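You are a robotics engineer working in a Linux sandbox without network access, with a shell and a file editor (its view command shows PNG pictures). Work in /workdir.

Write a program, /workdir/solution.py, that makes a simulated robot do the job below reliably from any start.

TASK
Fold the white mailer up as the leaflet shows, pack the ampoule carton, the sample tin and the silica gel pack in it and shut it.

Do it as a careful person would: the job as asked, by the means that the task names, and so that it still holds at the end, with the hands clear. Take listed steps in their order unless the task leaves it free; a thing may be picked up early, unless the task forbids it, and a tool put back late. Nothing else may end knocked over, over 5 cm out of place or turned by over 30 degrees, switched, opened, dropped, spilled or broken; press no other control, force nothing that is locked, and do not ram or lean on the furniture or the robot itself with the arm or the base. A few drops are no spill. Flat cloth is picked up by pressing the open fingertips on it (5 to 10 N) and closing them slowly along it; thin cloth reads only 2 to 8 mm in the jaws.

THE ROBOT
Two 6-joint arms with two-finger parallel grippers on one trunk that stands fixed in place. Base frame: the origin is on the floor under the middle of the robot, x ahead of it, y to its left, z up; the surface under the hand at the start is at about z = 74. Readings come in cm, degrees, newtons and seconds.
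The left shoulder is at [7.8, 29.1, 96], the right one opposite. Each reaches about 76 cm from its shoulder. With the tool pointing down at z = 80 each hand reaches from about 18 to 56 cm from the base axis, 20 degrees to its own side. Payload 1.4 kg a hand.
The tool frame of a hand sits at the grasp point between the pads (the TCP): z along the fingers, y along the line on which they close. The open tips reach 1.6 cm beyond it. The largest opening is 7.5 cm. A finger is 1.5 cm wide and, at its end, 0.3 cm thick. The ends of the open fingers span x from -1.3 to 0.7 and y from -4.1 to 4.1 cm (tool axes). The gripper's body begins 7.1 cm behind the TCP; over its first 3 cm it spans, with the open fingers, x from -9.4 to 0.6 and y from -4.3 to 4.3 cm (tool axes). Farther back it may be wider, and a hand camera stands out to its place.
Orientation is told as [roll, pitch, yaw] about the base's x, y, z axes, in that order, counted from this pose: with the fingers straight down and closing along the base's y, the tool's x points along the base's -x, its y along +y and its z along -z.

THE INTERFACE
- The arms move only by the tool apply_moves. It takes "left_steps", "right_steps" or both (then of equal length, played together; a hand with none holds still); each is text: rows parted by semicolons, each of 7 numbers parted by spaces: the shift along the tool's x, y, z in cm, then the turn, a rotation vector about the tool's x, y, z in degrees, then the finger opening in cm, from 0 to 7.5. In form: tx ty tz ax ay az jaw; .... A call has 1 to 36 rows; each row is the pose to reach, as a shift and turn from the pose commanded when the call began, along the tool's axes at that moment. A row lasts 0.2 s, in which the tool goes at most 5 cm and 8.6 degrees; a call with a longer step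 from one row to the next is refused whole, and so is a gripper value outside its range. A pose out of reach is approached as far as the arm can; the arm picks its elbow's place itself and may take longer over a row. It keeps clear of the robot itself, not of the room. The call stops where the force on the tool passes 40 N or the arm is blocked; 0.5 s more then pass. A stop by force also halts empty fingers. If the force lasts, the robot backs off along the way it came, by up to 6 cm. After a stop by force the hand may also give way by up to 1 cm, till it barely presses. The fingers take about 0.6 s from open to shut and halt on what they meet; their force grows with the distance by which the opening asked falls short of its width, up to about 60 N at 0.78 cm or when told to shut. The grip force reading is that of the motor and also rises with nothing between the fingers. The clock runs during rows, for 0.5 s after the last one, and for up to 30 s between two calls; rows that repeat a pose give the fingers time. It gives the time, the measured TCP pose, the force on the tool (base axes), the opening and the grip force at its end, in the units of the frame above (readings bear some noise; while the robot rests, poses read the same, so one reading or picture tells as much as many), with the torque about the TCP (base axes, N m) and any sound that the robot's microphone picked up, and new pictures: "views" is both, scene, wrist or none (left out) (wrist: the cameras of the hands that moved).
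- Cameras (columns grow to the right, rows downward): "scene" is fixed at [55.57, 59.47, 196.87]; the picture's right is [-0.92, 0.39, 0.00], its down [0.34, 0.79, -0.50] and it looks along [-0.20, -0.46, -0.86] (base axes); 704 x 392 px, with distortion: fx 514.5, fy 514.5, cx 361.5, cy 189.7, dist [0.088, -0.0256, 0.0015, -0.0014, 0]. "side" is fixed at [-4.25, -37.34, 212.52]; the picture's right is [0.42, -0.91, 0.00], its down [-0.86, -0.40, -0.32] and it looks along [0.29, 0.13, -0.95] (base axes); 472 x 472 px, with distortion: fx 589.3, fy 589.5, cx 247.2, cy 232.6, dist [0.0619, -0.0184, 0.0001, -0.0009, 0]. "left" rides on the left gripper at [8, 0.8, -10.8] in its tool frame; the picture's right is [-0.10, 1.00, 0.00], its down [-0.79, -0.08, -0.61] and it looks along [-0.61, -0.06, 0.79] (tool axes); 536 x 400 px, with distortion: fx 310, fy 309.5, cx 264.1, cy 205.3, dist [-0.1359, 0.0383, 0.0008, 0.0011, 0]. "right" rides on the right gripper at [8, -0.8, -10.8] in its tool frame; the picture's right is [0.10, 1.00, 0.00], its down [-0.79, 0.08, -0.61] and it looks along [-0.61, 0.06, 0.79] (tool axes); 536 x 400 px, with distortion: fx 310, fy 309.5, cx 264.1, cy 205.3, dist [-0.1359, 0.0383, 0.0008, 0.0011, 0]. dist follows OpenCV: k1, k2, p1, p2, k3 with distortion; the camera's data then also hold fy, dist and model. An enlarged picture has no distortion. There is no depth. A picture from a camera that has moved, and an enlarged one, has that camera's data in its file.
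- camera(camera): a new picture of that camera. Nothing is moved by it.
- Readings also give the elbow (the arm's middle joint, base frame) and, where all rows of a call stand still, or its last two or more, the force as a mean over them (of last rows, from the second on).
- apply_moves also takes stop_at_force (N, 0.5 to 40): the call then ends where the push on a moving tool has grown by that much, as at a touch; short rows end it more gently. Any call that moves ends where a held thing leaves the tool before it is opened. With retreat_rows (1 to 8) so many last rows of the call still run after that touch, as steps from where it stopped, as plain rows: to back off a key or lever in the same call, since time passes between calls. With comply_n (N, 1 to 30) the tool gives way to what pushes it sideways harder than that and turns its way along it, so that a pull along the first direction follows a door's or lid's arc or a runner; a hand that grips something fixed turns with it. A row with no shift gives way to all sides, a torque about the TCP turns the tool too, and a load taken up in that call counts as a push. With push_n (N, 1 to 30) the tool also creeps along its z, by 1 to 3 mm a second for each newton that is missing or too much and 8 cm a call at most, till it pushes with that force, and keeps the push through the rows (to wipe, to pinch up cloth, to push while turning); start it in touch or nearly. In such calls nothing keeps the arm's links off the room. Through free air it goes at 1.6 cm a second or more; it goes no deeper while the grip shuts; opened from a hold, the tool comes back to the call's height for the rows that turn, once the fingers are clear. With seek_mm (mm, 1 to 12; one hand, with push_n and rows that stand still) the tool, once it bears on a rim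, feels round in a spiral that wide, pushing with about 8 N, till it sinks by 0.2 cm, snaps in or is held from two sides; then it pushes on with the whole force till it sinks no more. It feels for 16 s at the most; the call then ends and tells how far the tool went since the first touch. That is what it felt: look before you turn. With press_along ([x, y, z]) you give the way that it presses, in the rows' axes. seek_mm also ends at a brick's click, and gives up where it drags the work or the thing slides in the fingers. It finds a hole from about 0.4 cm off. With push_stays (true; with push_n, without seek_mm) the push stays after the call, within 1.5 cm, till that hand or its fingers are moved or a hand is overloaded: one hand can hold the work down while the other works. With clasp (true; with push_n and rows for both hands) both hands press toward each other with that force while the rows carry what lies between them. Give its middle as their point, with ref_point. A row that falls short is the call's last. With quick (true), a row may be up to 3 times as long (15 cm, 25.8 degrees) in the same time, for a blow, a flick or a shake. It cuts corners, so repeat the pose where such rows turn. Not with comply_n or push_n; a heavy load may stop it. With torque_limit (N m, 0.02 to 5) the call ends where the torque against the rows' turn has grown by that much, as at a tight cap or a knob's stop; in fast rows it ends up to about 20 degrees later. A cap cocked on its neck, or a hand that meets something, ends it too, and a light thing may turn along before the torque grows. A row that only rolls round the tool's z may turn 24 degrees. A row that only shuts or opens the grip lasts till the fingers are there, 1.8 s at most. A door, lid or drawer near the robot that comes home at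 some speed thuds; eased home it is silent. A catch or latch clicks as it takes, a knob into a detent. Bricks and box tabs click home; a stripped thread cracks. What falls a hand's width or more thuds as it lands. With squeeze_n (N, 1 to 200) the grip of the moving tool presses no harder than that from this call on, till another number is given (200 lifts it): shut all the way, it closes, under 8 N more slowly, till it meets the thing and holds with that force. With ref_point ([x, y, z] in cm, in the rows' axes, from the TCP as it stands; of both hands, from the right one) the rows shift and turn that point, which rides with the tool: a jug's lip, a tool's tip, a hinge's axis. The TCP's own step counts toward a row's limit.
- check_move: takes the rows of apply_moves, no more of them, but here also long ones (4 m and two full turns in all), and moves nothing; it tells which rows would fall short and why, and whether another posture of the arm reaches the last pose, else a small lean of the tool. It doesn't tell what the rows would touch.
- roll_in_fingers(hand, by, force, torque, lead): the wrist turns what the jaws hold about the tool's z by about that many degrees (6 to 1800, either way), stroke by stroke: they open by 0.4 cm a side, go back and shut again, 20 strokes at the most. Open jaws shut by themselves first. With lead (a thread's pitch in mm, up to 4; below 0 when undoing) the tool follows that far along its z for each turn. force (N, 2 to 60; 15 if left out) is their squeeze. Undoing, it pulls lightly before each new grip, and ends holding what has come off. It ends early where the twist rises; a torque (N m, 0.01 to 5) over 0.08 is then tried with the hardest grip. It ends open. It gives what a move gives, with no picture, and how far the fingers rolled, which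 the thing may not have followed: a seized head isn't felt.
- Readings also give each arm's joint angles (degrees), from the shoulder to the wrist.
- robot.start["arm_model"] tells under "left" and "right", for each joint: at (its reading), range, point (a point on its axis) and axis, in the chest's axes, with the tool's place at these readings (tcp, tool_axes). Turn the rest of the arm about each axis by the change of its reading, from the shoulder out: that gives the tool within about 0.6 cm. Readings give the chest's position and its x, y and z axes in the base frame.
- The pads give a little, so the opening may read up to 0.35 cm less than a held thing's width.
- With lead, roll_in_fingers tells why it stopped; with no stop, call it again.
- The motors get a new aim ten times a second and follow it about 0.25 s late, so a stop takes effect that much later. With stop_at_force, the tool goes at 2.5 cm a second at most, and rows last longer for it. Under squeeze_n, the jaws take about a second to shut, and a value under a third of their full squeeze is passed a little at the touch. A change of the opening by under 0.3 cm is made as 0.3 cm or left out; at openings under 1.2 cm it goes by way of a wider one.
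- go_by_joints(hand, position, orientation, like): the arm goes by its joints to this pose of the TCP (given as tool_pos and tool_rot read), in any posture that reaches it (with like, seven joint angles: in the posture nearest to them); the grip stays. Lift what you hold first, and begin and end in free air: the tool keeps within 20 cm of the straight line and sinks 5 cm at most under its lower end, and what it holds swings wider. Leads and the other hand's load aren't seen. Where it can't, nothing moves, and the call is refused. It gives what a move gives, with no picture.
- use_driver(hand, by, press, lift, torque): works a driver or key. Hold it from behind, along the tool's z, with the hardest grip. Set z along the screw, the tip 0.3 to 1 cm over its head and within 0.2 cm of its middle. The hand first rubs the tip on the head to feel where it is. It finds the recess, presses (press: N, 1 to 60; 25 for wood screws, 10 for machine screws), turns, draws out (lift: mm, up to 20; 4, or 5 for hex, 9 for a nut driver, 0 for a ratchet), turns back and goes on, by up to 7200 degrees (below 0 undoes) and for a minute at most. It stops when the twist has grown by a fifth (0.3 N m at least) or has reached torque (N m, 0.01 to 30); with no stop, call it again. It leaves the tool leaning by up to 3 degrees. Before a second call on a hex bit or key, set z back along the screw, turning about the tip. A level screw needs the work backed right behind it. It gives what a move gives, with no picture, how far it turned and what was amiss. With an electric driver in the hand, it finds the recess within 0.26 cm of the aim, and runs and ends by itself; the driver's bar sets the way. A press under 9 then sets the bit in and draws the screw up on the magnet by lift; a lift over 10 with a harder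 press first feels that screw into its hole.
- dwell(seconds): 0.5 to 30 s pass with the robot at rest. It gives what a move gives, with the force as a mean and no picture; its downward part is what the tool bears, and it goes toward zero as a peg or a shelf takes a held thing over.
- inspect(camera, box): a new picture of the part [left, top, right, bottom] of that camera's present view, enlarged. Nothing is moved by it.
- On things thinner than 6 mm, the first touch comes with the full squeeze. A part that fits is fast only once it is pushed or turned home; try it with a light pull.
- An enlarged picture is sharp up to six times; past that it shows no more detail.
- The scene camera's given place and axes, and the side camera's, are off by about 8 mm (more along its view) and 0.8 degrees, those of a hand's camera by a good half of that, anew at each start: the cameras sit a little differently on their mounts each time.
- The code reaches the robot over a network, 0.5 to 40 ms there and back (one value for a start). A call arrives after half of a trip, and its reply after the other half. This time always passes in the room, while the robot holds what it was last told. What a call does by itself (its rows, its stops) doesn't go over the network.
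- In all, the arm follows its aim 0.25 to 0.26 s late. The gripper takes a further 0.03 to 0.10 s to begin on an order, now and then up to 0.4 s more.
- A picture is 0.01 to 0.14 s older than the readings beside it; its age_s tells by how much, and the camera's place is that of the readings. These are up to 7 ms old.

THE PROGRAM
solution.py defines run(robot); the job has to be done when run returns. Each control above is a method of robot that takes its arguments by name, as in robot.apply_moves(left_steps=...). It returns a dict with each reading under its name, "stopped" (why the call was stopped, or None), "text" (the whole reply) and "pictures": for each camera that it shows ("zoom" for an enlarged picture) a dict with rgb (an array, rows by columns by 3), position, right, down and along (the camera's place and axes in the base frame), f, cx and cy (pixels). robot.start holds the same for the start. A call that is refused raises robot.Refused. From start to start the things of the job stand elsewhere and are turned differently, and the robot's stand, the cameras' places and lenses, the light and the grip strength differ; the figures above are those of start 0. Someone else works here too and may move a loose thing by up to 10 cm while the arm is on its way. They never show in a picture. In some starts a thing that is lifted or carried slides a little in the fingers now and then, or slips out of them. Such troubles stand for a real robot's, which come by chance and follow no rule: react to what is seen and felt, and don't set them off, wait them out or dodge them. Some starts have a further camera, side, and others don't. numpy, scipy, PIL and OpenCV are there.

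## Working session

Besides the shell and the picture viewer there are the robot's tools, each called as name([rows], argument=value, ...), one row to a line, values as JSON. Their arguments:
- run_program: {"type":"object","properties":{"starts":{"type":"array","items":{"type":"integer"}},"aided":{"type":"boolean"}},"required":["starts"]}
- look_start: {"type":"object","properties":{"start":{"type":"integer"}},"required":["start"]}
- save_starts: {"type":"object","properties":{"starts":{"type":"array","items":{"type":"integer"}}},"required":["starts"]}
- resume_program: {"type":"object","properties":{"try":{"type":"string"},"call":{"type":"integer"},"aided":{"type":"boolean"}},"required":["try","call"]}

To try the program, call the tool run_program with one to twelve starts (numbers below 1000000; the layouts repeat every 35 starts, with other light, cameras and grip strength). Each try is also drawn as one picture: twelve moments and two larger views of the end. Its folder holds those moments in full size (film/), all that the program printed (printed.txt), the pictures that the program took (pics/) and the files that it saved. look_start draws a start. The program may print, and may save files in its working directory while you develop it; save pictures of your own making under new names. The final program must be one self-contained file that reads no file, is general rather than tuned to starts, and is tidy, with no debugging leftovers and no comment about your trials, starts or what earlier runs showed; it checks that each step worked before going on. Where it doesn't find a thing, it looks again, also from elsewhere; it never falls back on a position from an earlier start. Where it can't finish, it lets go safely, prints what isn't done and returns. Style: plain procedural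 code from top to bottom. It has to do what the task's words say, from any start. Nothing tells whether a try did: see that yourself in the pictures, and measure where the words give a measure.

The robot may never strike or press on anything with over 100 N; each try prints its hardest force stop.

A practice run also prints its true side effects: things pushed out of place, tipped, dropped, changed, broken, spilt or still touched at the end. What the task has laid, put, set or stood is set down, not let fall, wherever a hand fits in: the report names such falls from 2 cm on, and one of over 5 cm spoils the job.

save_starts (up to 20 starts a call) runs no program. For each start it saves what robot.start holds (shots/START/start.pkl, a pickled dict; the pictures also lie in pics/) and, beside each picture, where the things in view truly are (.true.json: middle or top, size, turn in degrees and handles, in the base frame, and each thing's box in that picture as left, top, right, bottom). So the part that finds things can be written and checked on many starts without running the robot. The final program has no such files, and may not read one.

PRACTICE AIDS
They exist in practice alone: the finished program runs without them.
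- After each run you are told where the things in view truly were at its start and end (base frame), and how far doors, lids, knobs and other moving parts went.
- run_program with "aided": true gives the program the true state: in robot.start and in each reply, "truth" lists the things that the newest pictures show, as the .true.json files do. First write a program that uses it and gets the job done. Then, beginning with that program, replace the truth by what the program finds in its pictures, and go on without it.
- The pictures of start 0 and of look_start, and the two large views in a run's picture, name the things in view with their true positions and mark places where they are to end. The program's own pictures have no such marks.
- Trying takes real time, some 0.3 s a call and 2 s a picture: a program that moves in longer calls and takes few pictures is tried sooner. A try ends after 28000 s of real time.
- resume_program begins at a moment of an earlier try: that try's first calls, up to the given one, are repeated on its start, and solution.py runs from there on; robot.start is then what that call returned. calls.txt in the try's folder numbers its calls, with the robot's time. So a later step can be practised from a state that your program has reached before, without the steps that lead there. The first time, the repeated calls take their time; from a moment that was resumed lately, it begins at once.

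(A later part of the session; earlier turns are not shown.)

run_program(starts=[108,128,129,130,132,133,134], aided=true)

```text
start 108: the program ran to its end; ended at 892 s after 648 calls; force stops 1, the hardest at 40 N; side effects: none; picture: runs/119_start108/film.png
truly, at the start (base frame, cm): white mailer middle [40.8, 3.2, 74.1], turned -106.0 degrees; ampoule carton middle [58.6, 25.2, 74.8], turned 49.0 degrees; white mailer inside top [41.2, 3.1, 74.3], turned -106.0 degrees; sample tin middle [36.6, 25.4, 74.8], turned -91.0 degrees; silica gel pack middle [53.1, -31.8, 74.8], turned -75.0 degrees; white mailer left front ear middle [35.2, 16.8, 74.1], turned to -0.0 degrees (shut 90.0, open 0.0); white mailer left inner wall middle [46.1, 22.2, 74.1], turned to 0.0 degrees (shut 90.0, open 0.0); white mailer left wall top middle [45.1, 18.8, 74.1], turned to 0.0 degrees (shut 90.0, open 0.0); white mailer left outer wall middle [44.2, 15.3, 74.1], turned to -0.0 degrees (shut 90.0, open 0.0); white mailer right wall top middle [36.4, -12.4, 74.1], turned to 0.0 degrees (shut 90.0, open 0.0); white mailer right inner wall middle [35.5, -15.8, 74.1], turned to 0.0 degrees (shut 90.0, open 0.0); white mailer right front ear middle [29.0, -5.6, 74.1], turned to -0.0 degrees (shut 90.0, open 0.0); white mailer right outer wall middle [37.4, -9.0, 74.1], turned to -0.0 degrees (shut 90.0, open 0.0); white mailer front wall middle [32.0, 5.6, 74.1], turned to 0.0 degrees (shut 90.0, open 0.0); white mailer right back ear middle [46.3, -10.5, 74.1], turned to 0.0 degrees (shut 90.0, open 0.0); white mailer left back ear middle [52.6, 11.9, 74.1], turned to 0.0 degrees (shut 90.0, open 0.0)
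truly, at the end (base frame, cm): white mailer middle [37.4, 3.0, 74.1], turned -91.0 degrees; ampoule carton middle [36.7, 35.5, 74.8], turned 0.0 degrees; white mailer inside top [37.8, 3.0, 74.3], turned -91.0 degrees; sample tin middle [37.0, 43.5, 74.8], turned -91.0 degrees; silica gel pack middle [53.1, -31.8, 74.8], turned -75.0 degrees; white mailer left inner wall middle [37.6, 21.0, 77.6], turned to 0.1 degrees (shut 90.0, open 0.0); white mailer right wall top middle [37.3, -6.0, 80.7], turned to 82.0 degrees (shut 90.0, open 0.0); white mailer left lid wing middle [46.3, 13.3, 85.9], turned to 23.9 degrees (shut 90.0, open 0.0); white mailer right lid wing middle [46.8, -7.7, 85.3], turned to 0.9 degrees (shut 90.0, open 0.0); white mailer left front ear middle [34.2, 12.6, 77.3], turned to 78.4 degrees (shut 90.0, open 0.0); white mailer right front ear middle [34.0, -6.0, 77.3], turned to 89.5 degrees (shut 90.0, open 0.0); white mailer right outer wall middle [37.3, -6.3, 77.4], turned to 89.6 degrees (shut 90.0, open 0.0); white mailer left wall top middle [37.5, 19.0, 74.7], turned to 53.2 degrees (shut 90.0, open 0.0); white mailer right inner wall middle [37.3, -5.6, 77.5], turned to 97.3 degrees (shut 90.0, open 0.0); white mailer left back ear middle [40.9, 12.6, 77.3], turned to 76.6 degrees (shut 90.0, open 0.0); white mailer right back ear middle [40.6, -6.0, 77.3], turned to 89.5 degrees (shut 90.0, open 0.0)
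truly, parts that move: white mailer left front ear turns from 90 (shut) to 0 (open) degrees: -0 at the start, -76.3 to 152.4 on the way, 78.4 at the end; white mailer left inner wall turns from 90 (shut) to 0 (open) degrees: 0 at the start, -0.1 to 13.5 on the way, 0.1 at the end; white mailer left wall top turns from 90 (shut) to 0 (open) degrees: 0 at the start, -0.2 to 62.9 on the way, 53.2 at the end; white mailer left outer wall turns from 90 (shut) to 0 (open) degrees: -0 at the start, -0.6 to 15.6 on the way, 1.9 at the end; white mailer right wall top turns from 90 (shut) to 0 (open) degrees: 0 at the start, 0 to 98.8 on the way, 82 at the end; white mailer right inner wall turns from 90 (shut) to 0 (open) degrees: 0 at the start, 0 to 101.9 on the way, 97.3 at the end; white mailer right front ear turns from 90 (shut) to 0 (open) degrees: -0 at the start, -76.3 to 156.2 on the way, 89.5 at the end; white mailer right outer wall turns from 90 (shut) to 0 (open) degrees: -0 at the start, -0 to 91.9 on the way, 89.6 at the end
folding the right side: stopped in row 4 (right hand): the force on the tool passed its limit at 40 N (the readings are from after the stop); the commanded pose is now the measured one
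38 raise_side/fold_side t572 [ 37.4   3.6 -91.8] 421/580  feR90(true 98) beR90(true 97) 
43 raise_side/fold_side t635 [ 37.8   3.9 -92.6] 239/440  feL90(true 79) OL92(true 2) TL6(true 47) 
[('fold_sides', 2184), ('until', 2158)] folding the left side did not succeed

start 128: the program ran to its end; ended at 826 s after 570 calls; force stops 0; side effects: none; picture: runs/119_start128/film.png
truly, at the start (base frame, cm): white mailer middle [32.7, 8.3, 74.1], turned -109.0 degrees; ampoule carton middle [23.2, 37.1, 74.8], turned 159.0 degrees; white mailer inside top [33.0, 8.2, 74.3], turned -109.0 degrees; sample tin middle [49.4, 26.6, 74.8], turned -179.0 degrees; silica gel pack middle [28.9, -28.5, 74.8], turned -111.0 degrees; white mailer right outer wall middle [28.5, -3.6, 74.1], turned to -0.0 degrees (shut 90.0, open 0.0); white mailer right wall top middle [27.3, -7.0, 74.1], turned to 0.0 degrees (shut 90.0, open 0.0); white mailer left front ear middle [28.0, 22.3, 74.1], turned to -0.0 degrees (shut 90.0, open 0.0); white mailer left outer wall middle [36.9, 20.2, 74.1], turned to -0.0 degrees (shut 90.0, open 0.0); white mailer right inner wall middle [26.1, -10.3, 74.1], turned to 0.0 degrees (shut 90.0, open 0.0); white mailer left wall top middle [38.0, 23.6, 74.1], turned to 0.0 degrees (shut 90.0, open 0.0); white mailer right front ear middle [20.3, 0.3, 74.1], turned to -0.0 degrees (shut 90.0, open 0.0); white mailer left inner wall middle [39.2, 26.9, 74.1], turned to 0.0 degrees (shut 90.0, open 0.0); white mailer right back ear middle [37.3, -5.6, 74.1], turned to 0.0 degrees (shut 90.0, open 0.0); white mailer left back ear middle [45.0, 16.3, 74.1], turned to 0.0 degrees (shut 90.0, open 0.0); white mailer front wall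 middle [24.1, 11.3, 74.1], turned to 0.0 degrees (shut 90.0, open 0.0)
truly, at the end (base frame, cm): white mailer middle [35.0, 3.5, 74.1], turned -88.0 degrees; ampoule carton middle [35.1, 2.6, 75.1], turned -179.0 degrees; white mailer left wall top middle [34.6, 12.5, 80.7], turned to 82.4 degrees (shut 90.0, open 0.0); white mailer right wall top middle [35.3, -5.5, 80.7], turned to 78.3 degrees (shut 90.0, open 0.0); white mailer left outer wall middle [34.6, 12.8, 77.4], turned to 89.6 degrees (shut 90.0, open 0.0); white mailer left front ear middle [31.3, 12.4, 77.3], turned to 89.5 degrees (shut 90.0, open 0.0); white mailer left inner wall middle [34.7, 12.1, 77.5], turned to 96.9 degrees (shut 90.0, open 0.0); white mailer right outer wall middle [35.3, -5.9, 77.4], turned to 89.7 degrees (shut 90.0, open 0.0); white mailer left lid wing middle [34.7, 11.1, 78.2], turned to 103.2 degrees (shut 90.0, open 0.0); white mailer right lid wing middle [35.3, -4.6, 78.1], turned to 91.8 degrees (shut 90.0, open 0.0); white mailer right inner wall middle [35.3, -5.2, 77.6], turned to 100.9 degrees (shut 90.0, open 0.0); white mailer left back ear middle [37.9, 12.6, 77.2], turned to 89.5 degrees (shut 90.0, open 0.0); white mailer right back ear middle [38.5, -5.4, 77.2], turned to 89.5 degrees (shut 90.0, open 0.0); white mailer lid middle [35.0, 3.5, 80.5], turned to 90.1 degrees (shut 90.0, open 0.0); white mailer tuck flap middle [29.3, 3.3, 77.5], turned to 89.5 degrees (shut 90.0, open 0.0); white mailer front wall middle [29.0, 3.3, 77.4], turned to 89.1 degrees (shut 90.0, open 0.0)
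truly, parts that move: white mailer right outer wall turns from 90 (shut) to 0 (open) degrees: -0 at the start, -0 to 91.5 on the way, 89.7 at the end; white mailer right wall top turns from 90 (shut) to 0 (open) degrees: 0 at the start, 0 to 98.9 on the way, 78.3 at the end; white mailer left front ear turns from 90 (shut) to 0 (open) degrees: -0 at the start, -76.2 to 155.1 on the way, 89.5 at the end; white mailer left outer wall turns from 90 (shut) to 0 (open) degrees: -0 at the start, -0.2 to 90.4 on the way, 89.6 at the end; white mailer right inner wall turns from 90 (shut) to 0 (open) degrees: 0 at the start, 0 to 111.5 on the way, 100.9 at the end; white mailer left wall top turns from 90 (shut) to 0 (open) degrees: 0 at the start, 0 to 98.1 on the way, 82.4 at the end; white mailer right front ear turns from 90 (shut) to 0 (open) degrees: -0 at the start, -76.2 to 157.4 on the way, 89.5 at the end; white mailer left inner wall turns from 90 (shut) to 0 (open) degrees: 0 at the start, 0 to 109.7 on the way, 96.9 at the end
32 raise_side/fold_side t488 [ 38.    3.3 -92.6] 341/488  ERR [-0.1  0.3 -0.1] feR90(true 96) beR90(true 96) 
DONE locked 5 t 824.8

start 129: the program ran to its end; ended at 879 s after 604 calls; force stops 0; side effects: none; picture: runs/119_start129/film.png
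truly, at the start (base frame, cm): white mailer middle [41.4, 3.8, 74.1], turned -105.0 degrees; ampoule carton middle [27.5, 23.3, 74.8], turned 64.0 degrees; white mailer inside top [41.8, 3.7, 74.3], turned -105.0 degrees; sample tin middle [39.7, 32.9, 74.8], turned 85.0 degrees; silica gel pack middle [31.6, -25.7, 74.8], turned -51.0 degrees; white mailer left front ear middle [35.6, 17.3, 74.1], turned to -0.0 degrees (shut 90.0, open 0.0); white mailer left wall top middle [45.5, 19.5, 74.1], turned to 0.0 degrees (shut 90.0, open 0.0); white mailer left inner wall middle [46.3, 22.9, 74.1], turned to 0.0 degrees (shut 90.0, open 0.0); white mailer left outer wall middle [44.6, 16.0, 74.1], turned to -0.0 degrees (shut 90.0, open 0.0); white mailer right front ear middle [29.7, -5.2, 74.1], turned to -0.0 degrees (shut 90.0, open 0.0); white mailer front wall middle [32.6, 6.1, 74.1], turned to 0.0 degrees (shut 90.0, open 0.0); white mailer right outer wall middle [38.2, -8.4, 74.1], turned to -0.0 degrees (shut 90.0, open 0.0); white mailer right wall top middle [37.3, -11.8, 74.1], turned to 0.0 degrees (shut 90.0, open 0.0); white mailer left back ear middle [53.0, 12.8, 74.1], turned to 0.0 degrees (shut 90.0, open 0.0); white mailer right inner wall middle [36.4, -15.2, 74.1], turned to 0.0 degrees (shut 90.0, open 0.0); white mailer back wall middle [50.3, 1.5, 74.1], turned to -0.0 degrees (shut 90.0, open 0.0)
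truly, at the end (base frame, cm): white mailer middle [33.9, -0.7, 74.1], turned -89.0 degrees; ampoule carton middle [34.1, -1.7, 75.1], turned 3.0 degrees; white mailer inside top [34.3, -0.7, 74.3], turned -89.0 degrees; sample tin middle [34.0, 3.1, 75.1], turned -12.0 degrees; silica gel pack middle [34.1, -5.9, 75.1], turned 1.0 degrees; white mailer left wall top middle [33.8, 8.3, 80.7], turned to 82.4 degrees (shut 90.0, open 0.0); white mailer right wall top middle [34.0, -9.7, 80.7], turned to 82.4 degrees (shut 90.0, open 0.0); white mailer left outer wall middle [33.8, 8.6, 77.4], turned to 89.6 degrees (shut 90.0, open 0.0); white mailer left front ear middle [30.5, 8.3, 77.3], turned to 89.5 degrees (shut 90.0, open 0.0); white mailer right front ear middle [30.7, -9.8, 77.3], turned to 89.5 degrees (shut 90.0, open 0.0); white mailer left inner wall middle [33.8, 7.9, 77.5], turned to 96.9 degrees (shut 90.0, open 0.0); white mailer left lid wing middle [33.9, 6.9, 78.1], turned to 103.2 degrees (shut 90.0, open 0.0); white mailer right outer wall middle [34.0, -10.1, 77.4], turned to 89.6 degrees (shut 90.0, open 0.0); white mailer right lid wing middle [34.1, -8.9, 78.0], turned to 90.8 degrees (shut 90.0, open 0.0); white mailer right inner wall middle [34.0, -9.3, 77.5], turned to 96.9 degrees (shut 90.0, open 0.0); white mailer left back ear middle [37.0, 8.4, 77.2], turned to 89.5 degrees (shut 90.0, open 0.0)
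truly, parts that move: white mailer left front ear turns from 90 (shut) to 0 (open) degrees: -0 at the start, -77 to 153.8 on the way, 89.5 at the end; white mailer left wall top turns from 90 (shut) to 0 (open) degrees: 0 at the start, 0 to 99.3 on the way, 82.4 at the end; white mailer left inner wall turns from 90 (shut) to 0 (open) degrees: 0 at the start, 0 to 109 on the way, 96.9 at the end; white mailer left outer wall turns from 90 (shut) to 0 (open) degrees: -0 at the start, -0.6 to 90.4 on the way, 89.6 at the end; white mailer right front ear turns from 90 (shut) to 0 (open) degrees: -0 at the start, -77 to 156.7 on the way, 89.5 at the end; white mailer front wall turns from 90 (shut) to 0 (open) degrees: 0 at the start, 0 to 161.1 on the way, 89.3 at the end; white mailer right outer wall turns from 90 (shut) to 0 (open) degrees: -0 at the start, -0 to 90.7 on the way, 89.6 at the end; white mailer right wall top turns from 90 (shut) to 0 (open) degrees: 0 at the start, -0.2 to 99.1 on the way, 82.4 at the end
packing the tin: stopped in row 7 (left hand): the held thing left the tool; the commanded pose is now the measured one
DONE locked 10 t 877.5

start 130: the program ran to its end; ended at 927 s after 632 calls; force stops 0; side effects: none; picture: runs/119_start130/film.png
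truly, at the start (base frame, cm): white mailer middle [46.9, -21.2, 74.1], turned 24.0 degrees; ampoule carton middle [39.9, 20.7, 74.8], turned -72.0 degrees; white mailer inside top [46.8, -20.9, 74.3], turned 24.0 degrees; sample tin middle [61.3, 12.8, 74.8], turned -176.0 degrees; silica gel pack middle [45.4, -44.6, 74.8], turned -121.0 degrees; white mailer left wall top middle [32.1, -27.7, 74.1], turned to 0.0 degrees (shut 90.0, open 0.0); white mailer left outer wall middle [35.4, -26.3, 74.1], turned to -0.0 degrees (shut 90.0, open 0.0); white mailer left back ear middle [32.7, -17.6, 74.1], turned to 0.0 degrees (shut 90.0, open 0.0); white mailer left inner wall middle [28.9, -29.1, 74.1], turned to 0.0 degrees (shut 90.0, open 0.0); white mailer tuck flap middle [36.2, 3.3, 74.1], turned to -0.0 degrees (shut 90.0, open 0.0); white mailer left front ear middle [39.9, -34.2, 74.1], turned to -0.0 degrees (shut 90.0, open 0.0); white mailer left lid wing middle [29.9, -8.8, 74.1], turned to 0.0 degrees (shut 90.0, open 0.0); white mailer lid middle [39.7, -4.6, 74.1], turned to -0.0 degrees (shut 90.0, open 0.0); white mailer back wall middle [43.3, -12.8, 74.1], turned to -0.0 degrees (shut 90.0, open 0.0); white mailer front wall middle [50.6, -29.6, 74.1], turned to 0.0 degrees (shut 90.0, open 0.0); white mailer right lid wing middle [49.4, -0.3, 74.1], turned to 0.0 degrees (shut 90.0, open 0.0)
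truly, at the end (base frame, cm): white mailer middle [35.9, -0.6, 74.1], turned -83.0 degrees; silica gel pack middle [36.2, -5.8, 75.1], turned 4.0 degrees; white mailer left wall top middle [34.9, 8.4, 80.7], turned to 81.6 degrees (shut 90.0, open 0.0); white mailer right wall top middle [37.0, -9.6, 80.7], turned to 81.7 degrees (shut 90.0, open 0.0); white mailer right front ear middle [33.7, -9.9, 77.3], turned to 89.5 degrees (shut 90.0, open 0.0); white mailer left outer wall middle [34.9, 8.7, 77.4], turned to 89.6 degrees (shut 90.0, open 0.0); white mailer left inner wall middle [34.9, 8.0, 77.6], turned to 97.7 degrees (shut 90.0, open 0.0); white mailer left front ear middle [31.6, 8.0, 77.3], turned to 89.5 degrees (shut 90.0, open 0.0); white mailer left lid wing middle [35.1, 7.0, 78.2], turned to 103.1 degrees (shut 90.0, open 0.0); white mailer right outer wall middle [37.0, -9.9, 77.4], turned to 89.6 degrees (shut 90.0, open 0.0); white mailer right lid wing middle [36.9, -8.7, 78.1], turned to 91.4 degrees (shut 90.0, open 0.0); white mailer left back ear middle [38.1, 8.7, 77.2], turned to 89.5 degrees (shut 90.0, open 0.0); white mailer right inner wall middle [36.9, -9.2, 77.5], turned to 97.6 degrees (shut 90.0, open 0.0); white mailer lid middle [36.0, -0.6, 80.6], turned to 89.8 degrees (shut 90.0, open 0.0); white mailer tuck flap middle [30.3, -1.3, 77.6], turned to 89.8 degrees (shut 90.0, open 0.0); white mailer front wall middle [30.0, -1.3, 77.4], turned to 89.2 degrees (shut 90.0, open 0.0)
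truly, parts that move: white mailer left wall top turns from 90 (shut) to 0 (open) degrees: 0 at the start, 0 to 99.3 on the way, 81.6 at the end; white mailer left outer wall turns from 90 (shut) to 0 (open) degrees: -0 at the start, -0.5 to 90.4 on the way, 89.6 at the end; white mailer left back ear turns from 90 (shut) to 0 (open) degrees: 0 at the start, -77.7 to 151.6 on the way, 89.5 at the end; white mailer left inner wall turns from 90 (shut) to 0 (open) degrees: 0 at the start, -0.1 to 104.5 on the way, 97.7 at the end; white mailer tuck flap turns from 90 (shut) to 0 (open) degrees: -0 at the start, -0.9 to 125.7 on the way, 89.8 at the end; white mailer left front ear turns from 90 (shut) to 0 (open) degrees: -0 at the start, -77.1 to 149.9 on the way, 89.5 at the end; white mailer left lid wing turns from 90 (shut) to 0 (open) degrees: 0 at the start, -0.1 to 172 on the way, 103.1 at the end; white mailer lid turns from 90 (shut) to 0 (open) degrees: -0 at the start, -71.8 to 91.2 on the way, 89.8 at the end
DONE locked 10 t 926.7

start 132: the program ran to its end; ended at 863 s after 583 calls; force stops 0; side effects: none; picture: runs/119_start132/film.png
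truly, at the start (base frame, cm): white mailer middle [33.8, 6.8, 74.1], turned -85.0 degrees; ampoule carton middle [51.8, 35.2, 74.8], turned 169.0 degrees; white mailer inside top [34.2, 6.9, 74.3], turned -85.0 degrees; sample tin middle [43.4, 26.5, 74.8], turned -92.0 degrees; silica gel pack middle [32.3, -23.1, 74.8], turned -67.0 degrees; white mailer right front ear middle [25.8, -5.5, 74.1], turned to -0.0 degrees (shut 90.0, open 0.0); white mailer left inner wall middle [32.2, 26.5, 74.1], turned to 0.0 degrees (shut 90.0, open 0.0); white mailer left wall top middle [32.5, 23.0, 74.1], turned to 0.0 degrees (shut 90.0, open 0.0); white mailer right outer wall middle [34.9, -5.7, 74.1], turned to -0.0 degrees (shut 90.0, open 0.0); white mailer left outer wall middle [32.8, 19.4, 74.1], turned to -0.0 degrees (shut 90.0, open 0.0); white mailer right wall top middle [35.1, -9.3, 74.1], turned to 0.0 degrees (shut 90.0, open 0.0); white mailer front wall middle [24.7, 6.1, 74.1], turned to -0.0 degrees (shut 90.0, open 0.0); white mailer left back ear middle [41.8, 19.2, 74.1], turned to 0.0 degrees (shut 90.0, open 0.0); white mailer right inner wall middle [35.4, -12.8, 74.1], turned to 0.0 degrees (shut 90.0, open 0.0); white mailer left front ear middle [23.9, 17.7, 74.1], turned to -0.0 degrees (shut 90.0, open 0.0); white mailer right back ear middle [43.8, -4.0, 74.1], turned to 0.0 degrees (shut 90.0, open 0.0)
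truly, at the end (base frame, cm): white mailer middle [34.3, -0.6, 74.1], turned -91.0 degrees; ampoule carton middle [34.4, -1.5, 75.1], turned 179.0 degrees; sample tin middle [34.5, 3.2, 75.1], turned 177.0 degrees; silica gel pack middle [34.6, -5.8, 75.1], turned -2.0 degrees; white mailer left wall top middle [34.4, 8.5, 80.7], turned to 81.0 degrees (shut 90.0, open 0.0); white mailer right wall top middle [34.2, -9.6, 80.7], turned to 82.0 degrees (shut 90.0, open 0.0); white mailer right front ear middle [30.8, -9.5, 77.3], turned to 89.5 degrees (shut 90.0, open 0.0); white mailer left front ear middle [31.1, 8.5, 77.3], turned to 89.5 degrees (shut 90.0, open 0.0); white mailer left outer wall middle [34.4, 8.8, 77.4], turned to 89.6 degrees (shut 90.0, open 0.0); white mailer right outer wall middle [34.2, -9.9, 77.4], turned to 89.6 degrees (shut 90.0, open 0.0); white mailer left inner wall middle [34.4, 8.1, 77.6], turned to 98.3 degrees (shut 90.0, open 0.0); white mailer right lid wing middle [34.2, -8.7, 78.0], turned to 91.7 degrees (shut 90.0, open 0.0); white mailer right inner wall middle [34.2, -9.2, 77.5], turned to 97.3 degrees (shut 90.0, open 0.0); white mailer left lid wing middle [34.5, 7.1, 78.1], turned to 103.2 degrees (shut 90.0, open 0.0); white mailer left back ear middle [37.6, 8.4, 77.2], turned to 89.5 degrees (shut 90.0, open 0.0); white mailer right back ear middle [37.4, -9.6, 77.2], turned to 89.5 degrees (shut 90.0, open 0.0)
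truly, parts that move: white mailer right front ear turns from 90 (shut) to 0 (open) degrees: -0 at the start, -75.1 to 156.8 on the way, 89.5 at the end; white mailer left inner wall turns from 90 (shut) to 0 (open) degrees: 0 at the start, 0 to 108.4 on the way, 98.3 at the end; white mailer left wall top turns from 90 (shut) to 0 (open) degrees: 0 at the start, 0 to 99.2 on the way, 81 at the end; white mailer right outer wall turns from 90 (shut) to 0 (open) degrees: -0 at the start, -0 to 91 on the way, 89.6 at the end; white mailer left outer wall turns from 90 (shut) to 0 (open) degrees: -0 at the start, -0 to 90.4 on the way, 89.6 at the end; white mailer right wall top turns from 90 (shut) to 0 (open) degrees: 0 at the start, -0.1 to 98.8 on the way, 82 at the end; white mailer front wall turns from 90 (shut) to 0 (open) degrees: -0 at the start, -0 to 160.5 on the way, 89.2 at the end; white mailer left back ear turns from 90 (shut) to 0 (open) degrees: 0 at the start, -76.9 to 150.5 on the way, 89.5 at the end
DONE locked 10 t 862.0

start 133: the program ran to its end; ended at 813 s after 561 calls; force stops 0; side effects: none; picture: runs/119_start133/film.png
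truly, at the start (base frame, cm): white mailer middle [31.4, 2.5, 74.1], turned -76.0 degrees; ampoule carton middle [46.4, 31.9, 74.8], turned 29.0 degrees; white mailer inside top [31.8, 2.6, 74.3], turned -76.0 degrees; sample tin middle [26.0, 43.7, 74.8], turned 58.0 degrees; silica gel pack middle [29.6, -37.2, 74.8], turned -76.0 degrees; white mailer front wall middle [22.6, 0.3, 74.1], turned to 0.0 degrees (shut 90.0, open 0.0); white mailer right front ear middle [25.4, -10.9, 74.1], turned to -0.0 degrees (shut 90.0, open 0.0); white mailer right outer wall middle [34.4, -9.8, 74.1], turned to -0.0 degrees (shut 90.0, open 0.0); white mailer right wall top middle [35.3, -13.2, 74.1], turned to 0.0 degrees (shut 90.0, open 0.0); white mailer back wall middle [40.3, 4.7, 74.1], turned to -0.0 degrees (shut 90.0, open 0.0); white mailer left front ear middle [19.9, 11.7, 74.1], turned to -0.0 degrees (shut 90.0, open 0.0); white mailer right back ear middle [42.9, -6.7, 74.1], turned to 0.0 degrees (shut 90.0, open 0.0); white mailer left outer wall middle [28.5, 14.7, 74.1], turned to -0.0 degrees (shut 90.0, open 0.0); white mailer left inner wall middle [26.8, 21.6, 74.1], turned to 0.0 degrees (shut 90.0, open 0.0); white mailer right inner wall middle [36.1, -16.7, 74.1], turned to 0.0 degrees (shut 90.0, open 0.0); white mailer left wall top middle [27.6, 18.2, 74.1], turned to 0.0 degrees (shut 90.0, open 0.0)
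truly, at the end (base frame, cm): white mailer middle [34.9, 1.9, 74.1], turned -87.0 degrees; ampoule carton middle [35.0, 0.9, 75.1], turned 1.0 degrees; sample tin middle [34.8, 5.9, 75.1], turned -92.0 degrees; silica gel pack middle [35.3, -3.2, 75.1], turned 0.0 degrees; white mailer left wall top middle [34.5, 10.9, 80.7], turned to 83.7 degrees (shut 90.0, open 0.0); white mailer right wall top middle [35.3, -7.1, 80.7], turned to 81.1 degrees (shut 90.0, open 0.0); white mailer left outer wall middle [34.5, 11.2, 77.4], turned to 89.6 degrees (shut 90.0, open 0.0); white mailer left front ear middle [31.2, 10.7, 77.3], turned to 89.5 degrees (shut 90.0, open 0.0); white mailer right front ear middle [32.0, -7.3, 77.3], turned to 89.5 degrees (shut 90.0, open 0.0); white mailer left inner wall middle [34.5, 10.5, 77.5], turned to 95.6 degrees (shut 90.0, open 0.0); white mailer left lid wing middle [34.7, 9.5, 78.1], turned to 103.2 degrees (shut 90.0, open 0.0); white mailer right outer wall middle [35.4, -7.5, 77.4], turned to 89.6 degrees (shut 90.0, open 0.0); white mailer right lid wing middle [35.4, -6.3, 78.0], turned to 90.6 degrees (shut 90.0, open 0.0); white mailer right inner wall middle [35.3, -6.8, 77.6], turned to 98.2 degrees (shut 90.0, open 0.0); white mailer left back ear middle [37.7, 11.0, 77.2], turned to 89.5 degrees (shut 90.0, open 0.0); white mailer lid middle [35.0, 1.9, 80.4], turned to 91.1 degrees (shut 90.0, open 0.0)
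truly, parts that move: white mailer front wall turns from 90 (shut) to 0 (open) degrees: 0 at the start, 0 to 161.1 on the way, 89.2 at the end; white mailer right front ear turns from 90 (shut) to 0 (open) degrees: -0 at the start, -77.1 to 156.7 on the way, 89.5 at the end; white mailer right outer wall turns from 90 (shut) to 0 (open) degrees: -0 at the start, -0 to 91.7 on the way, 89.6 at the end; white mailer right wall top turns from 90 (shut) to 0 (open) degrees: 0 at the start, 0 to 98.9 on the way, 81.1 at the end; white mailer back wall turns from 90 (shut) to 0 (open) degrees: -0 at the start, -0.4 to 161.8 on the way, 91.2 at the end; white mailer left front ear turns from 90 (shut) to 0 (open) degrees: -0 at the start, -77.1 to 153.4 on the way, 89.5 at the end; white mailer right back ear turns from 90 (shut) to 0 (open) degrees: 0 at the start, -78.8 to 149.4 on the way, 89.5 at the end; white mailer left outer wall turns from 90 (shut) to 0 (open) degrees: -0 at the start, -0.4 to 90.4 on the way, 89.6 at the end
32 raise_side/fold_side t482 [ 38.1   2.1 -92.3] 385/499  feR90(true 97) beR90(true 97) 
DONE locked 10 t 811.2

start 134: the program ran to its end; ended at 821 s after 563 calls; force stops 0; side effects: none; picture: runs/119_start134/film.png
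truly, at the start (base frame, cm): white mailer middle [38.7, -4.4, 74.1], turned -44.0 degrees; ampoule carton middle [35.1, 46.0, 74.8], turned -86.0 degrees; white mailer inside top [39.0, -4.2, 74.3], turned -44.0 degrees; sample tin middle [29.4, 21.6, 74.8], turned -115.0 degrees; silica gel pack middle [39.0, -30.4, 74.8], turned -142.0 degrees; white mailer front wall middle [32.3, -11.0, 74.1], turned to 0.0 degrees (shut 90.0, open 0.0); white mailer left back ear middle [36.6, 10.1, 74.1], turned to 0.0 degrees (shut 90.0, open 0.0); white mailer left front ear middle [24.1, -2.8, 74.1], turned to -0.0 degrees (shut 90.0, open 0.0); white mailer left lid wing middle [43.8, 16.0, 74.1], turned to 0.0 degrees (shut 90.0, open 0.0); white mailer left outer wall middle [29.7, 4.3, 74.1], turned to -0.0 degrees (shut 90.0, open 0.0); white mailer right front ear middle [40.8, -19.0, 74.1], turned to -0.0 degrees (shut 90.0, open 0.0); white mailer left inner wall middle [24.6, 9.3, 74.1], turned to 0.0 degrees (shut 90.0, open 0.0); white mailer left wall top middle [27.1, 6.8, 74.1], turned to 0.0 degrees (shut 90.0, open 0.0); white mailer right outer wall middle [47.7, -13.2, 74.1], turned to -0.0 degrees (shut 90.0, open 0.0); white mailer back wall middle [45.1, 2.1, 74.1], turned to -0.0 degrees (shut 90.0, open 0.0); white mailer right wall top middle [50.3, -15.7, 74.1], turned to 0.0 degrees (shut 90.0, open 0.0)
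truly, at the end (base frame, cm): white mailer middle [35.0, 2.7, 74.1], turned -87.0 degrees; white mailer inside top [35.4, 2.8, 74.3], turned -87.0 degrees; sample tin middle [34.8, 6.7, 75.1], turned 178.0 degrees; silica gel pack middle [35.4, -2.4, 75.1], turned 3.0 degrees; white mailer left wall top middle [34.6, 11.7, 80.7], turned to 82.2 degrees (shut 90.0, open 0.0); white mailer right wall top middle [35.4, -6.3, 80.7], turned to 81.8 degrees (shut 90.0, open 0.0); white mailer left outer wall middle [34.6, 12.1, 77.4], turned to 89.6 degrees (shut 90.0, open 0.0); white mailer left front ear middle [31.3, 11.6, 77.3], turned to 89.5 degrees (shut 90.0, open 0.0); white mailer left inner wall middle [34.6, 11.4, 77.5], turned to 97.2 degrees (shut 90.0, open 0.0); white mailer right outer wall middle [35.4, -6.6, 77.4], turned to 89.6 degrees (shut 90.0, open 0.0); white mailer left lid wing middle [34.7, 10.4, 78.1], turned to 103.2 degrees (shut 90.0, open 0.0); white mailer right lid wing middle [35.4, -5.4, 78.0], turned to 91.0 degrees (shut 90.0, open 0.0); white mailer right inner wall middle [35.4, -5.9, 77.5], turned to 97.5 degrees (shut 90.0, open 0.0); white mailer left back ear middle [37.8, 11.9, 77.2], turned to 89.5 degrees (shut 90.0, open 0.0); white mailer lid middle [35.0, 2.7, 80.4], turned to 91.1 degrees (shut 90.0, open 0.0); white mailer front wall middle [29.1, 2.5, 77.4], turned to 89.2 degrees (shut 90.0, open 0.0)
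truly, parts that move: white mailer front wall turns from 90 (shut) to 0 (open) degrees: 0 at the start, 0 to 161 on the way, 89.2 at the end; white mailer left back ear turns from 90 (shut) to 0 (open) degrees: 0 at the start, -75.6 to 149.7 on the way, 89.5 at the end; white mailer left front ear turns from 90 (shut) to 0 (open) degrees: -0 at the start, -76.9 to 153.8 on the way, 89.5 at the end; white mailer left lid wing turns from 90 (shut) to 0 (open) degrees: 0 at the start, 0 to 172 on the way, 103.2 at the end; white mailer left outer wall turns from 90 (shut) to 0 (open) degrees: -0 at the start, -0.4 to 90.4 on the way, 89.6 at the end; white mailer right front ear turns from 90 (shut) to 0 (open) degrees: -0 at the start, -76.9 to 156.7 on the way, 89.5 at the end; white mailer left inner wall turns from 90 (shut) to 0 (open) degrees: 0 at the start, -0.2 to 108.6 on the way, 97.2 at the end; white mailer left wall top turns from 90 (shut) to 0 (open) degrees: 0 at the start, -0.2 to 99.3 on the way, 82.2 at the end
DONE locked 10 t 820.3
```

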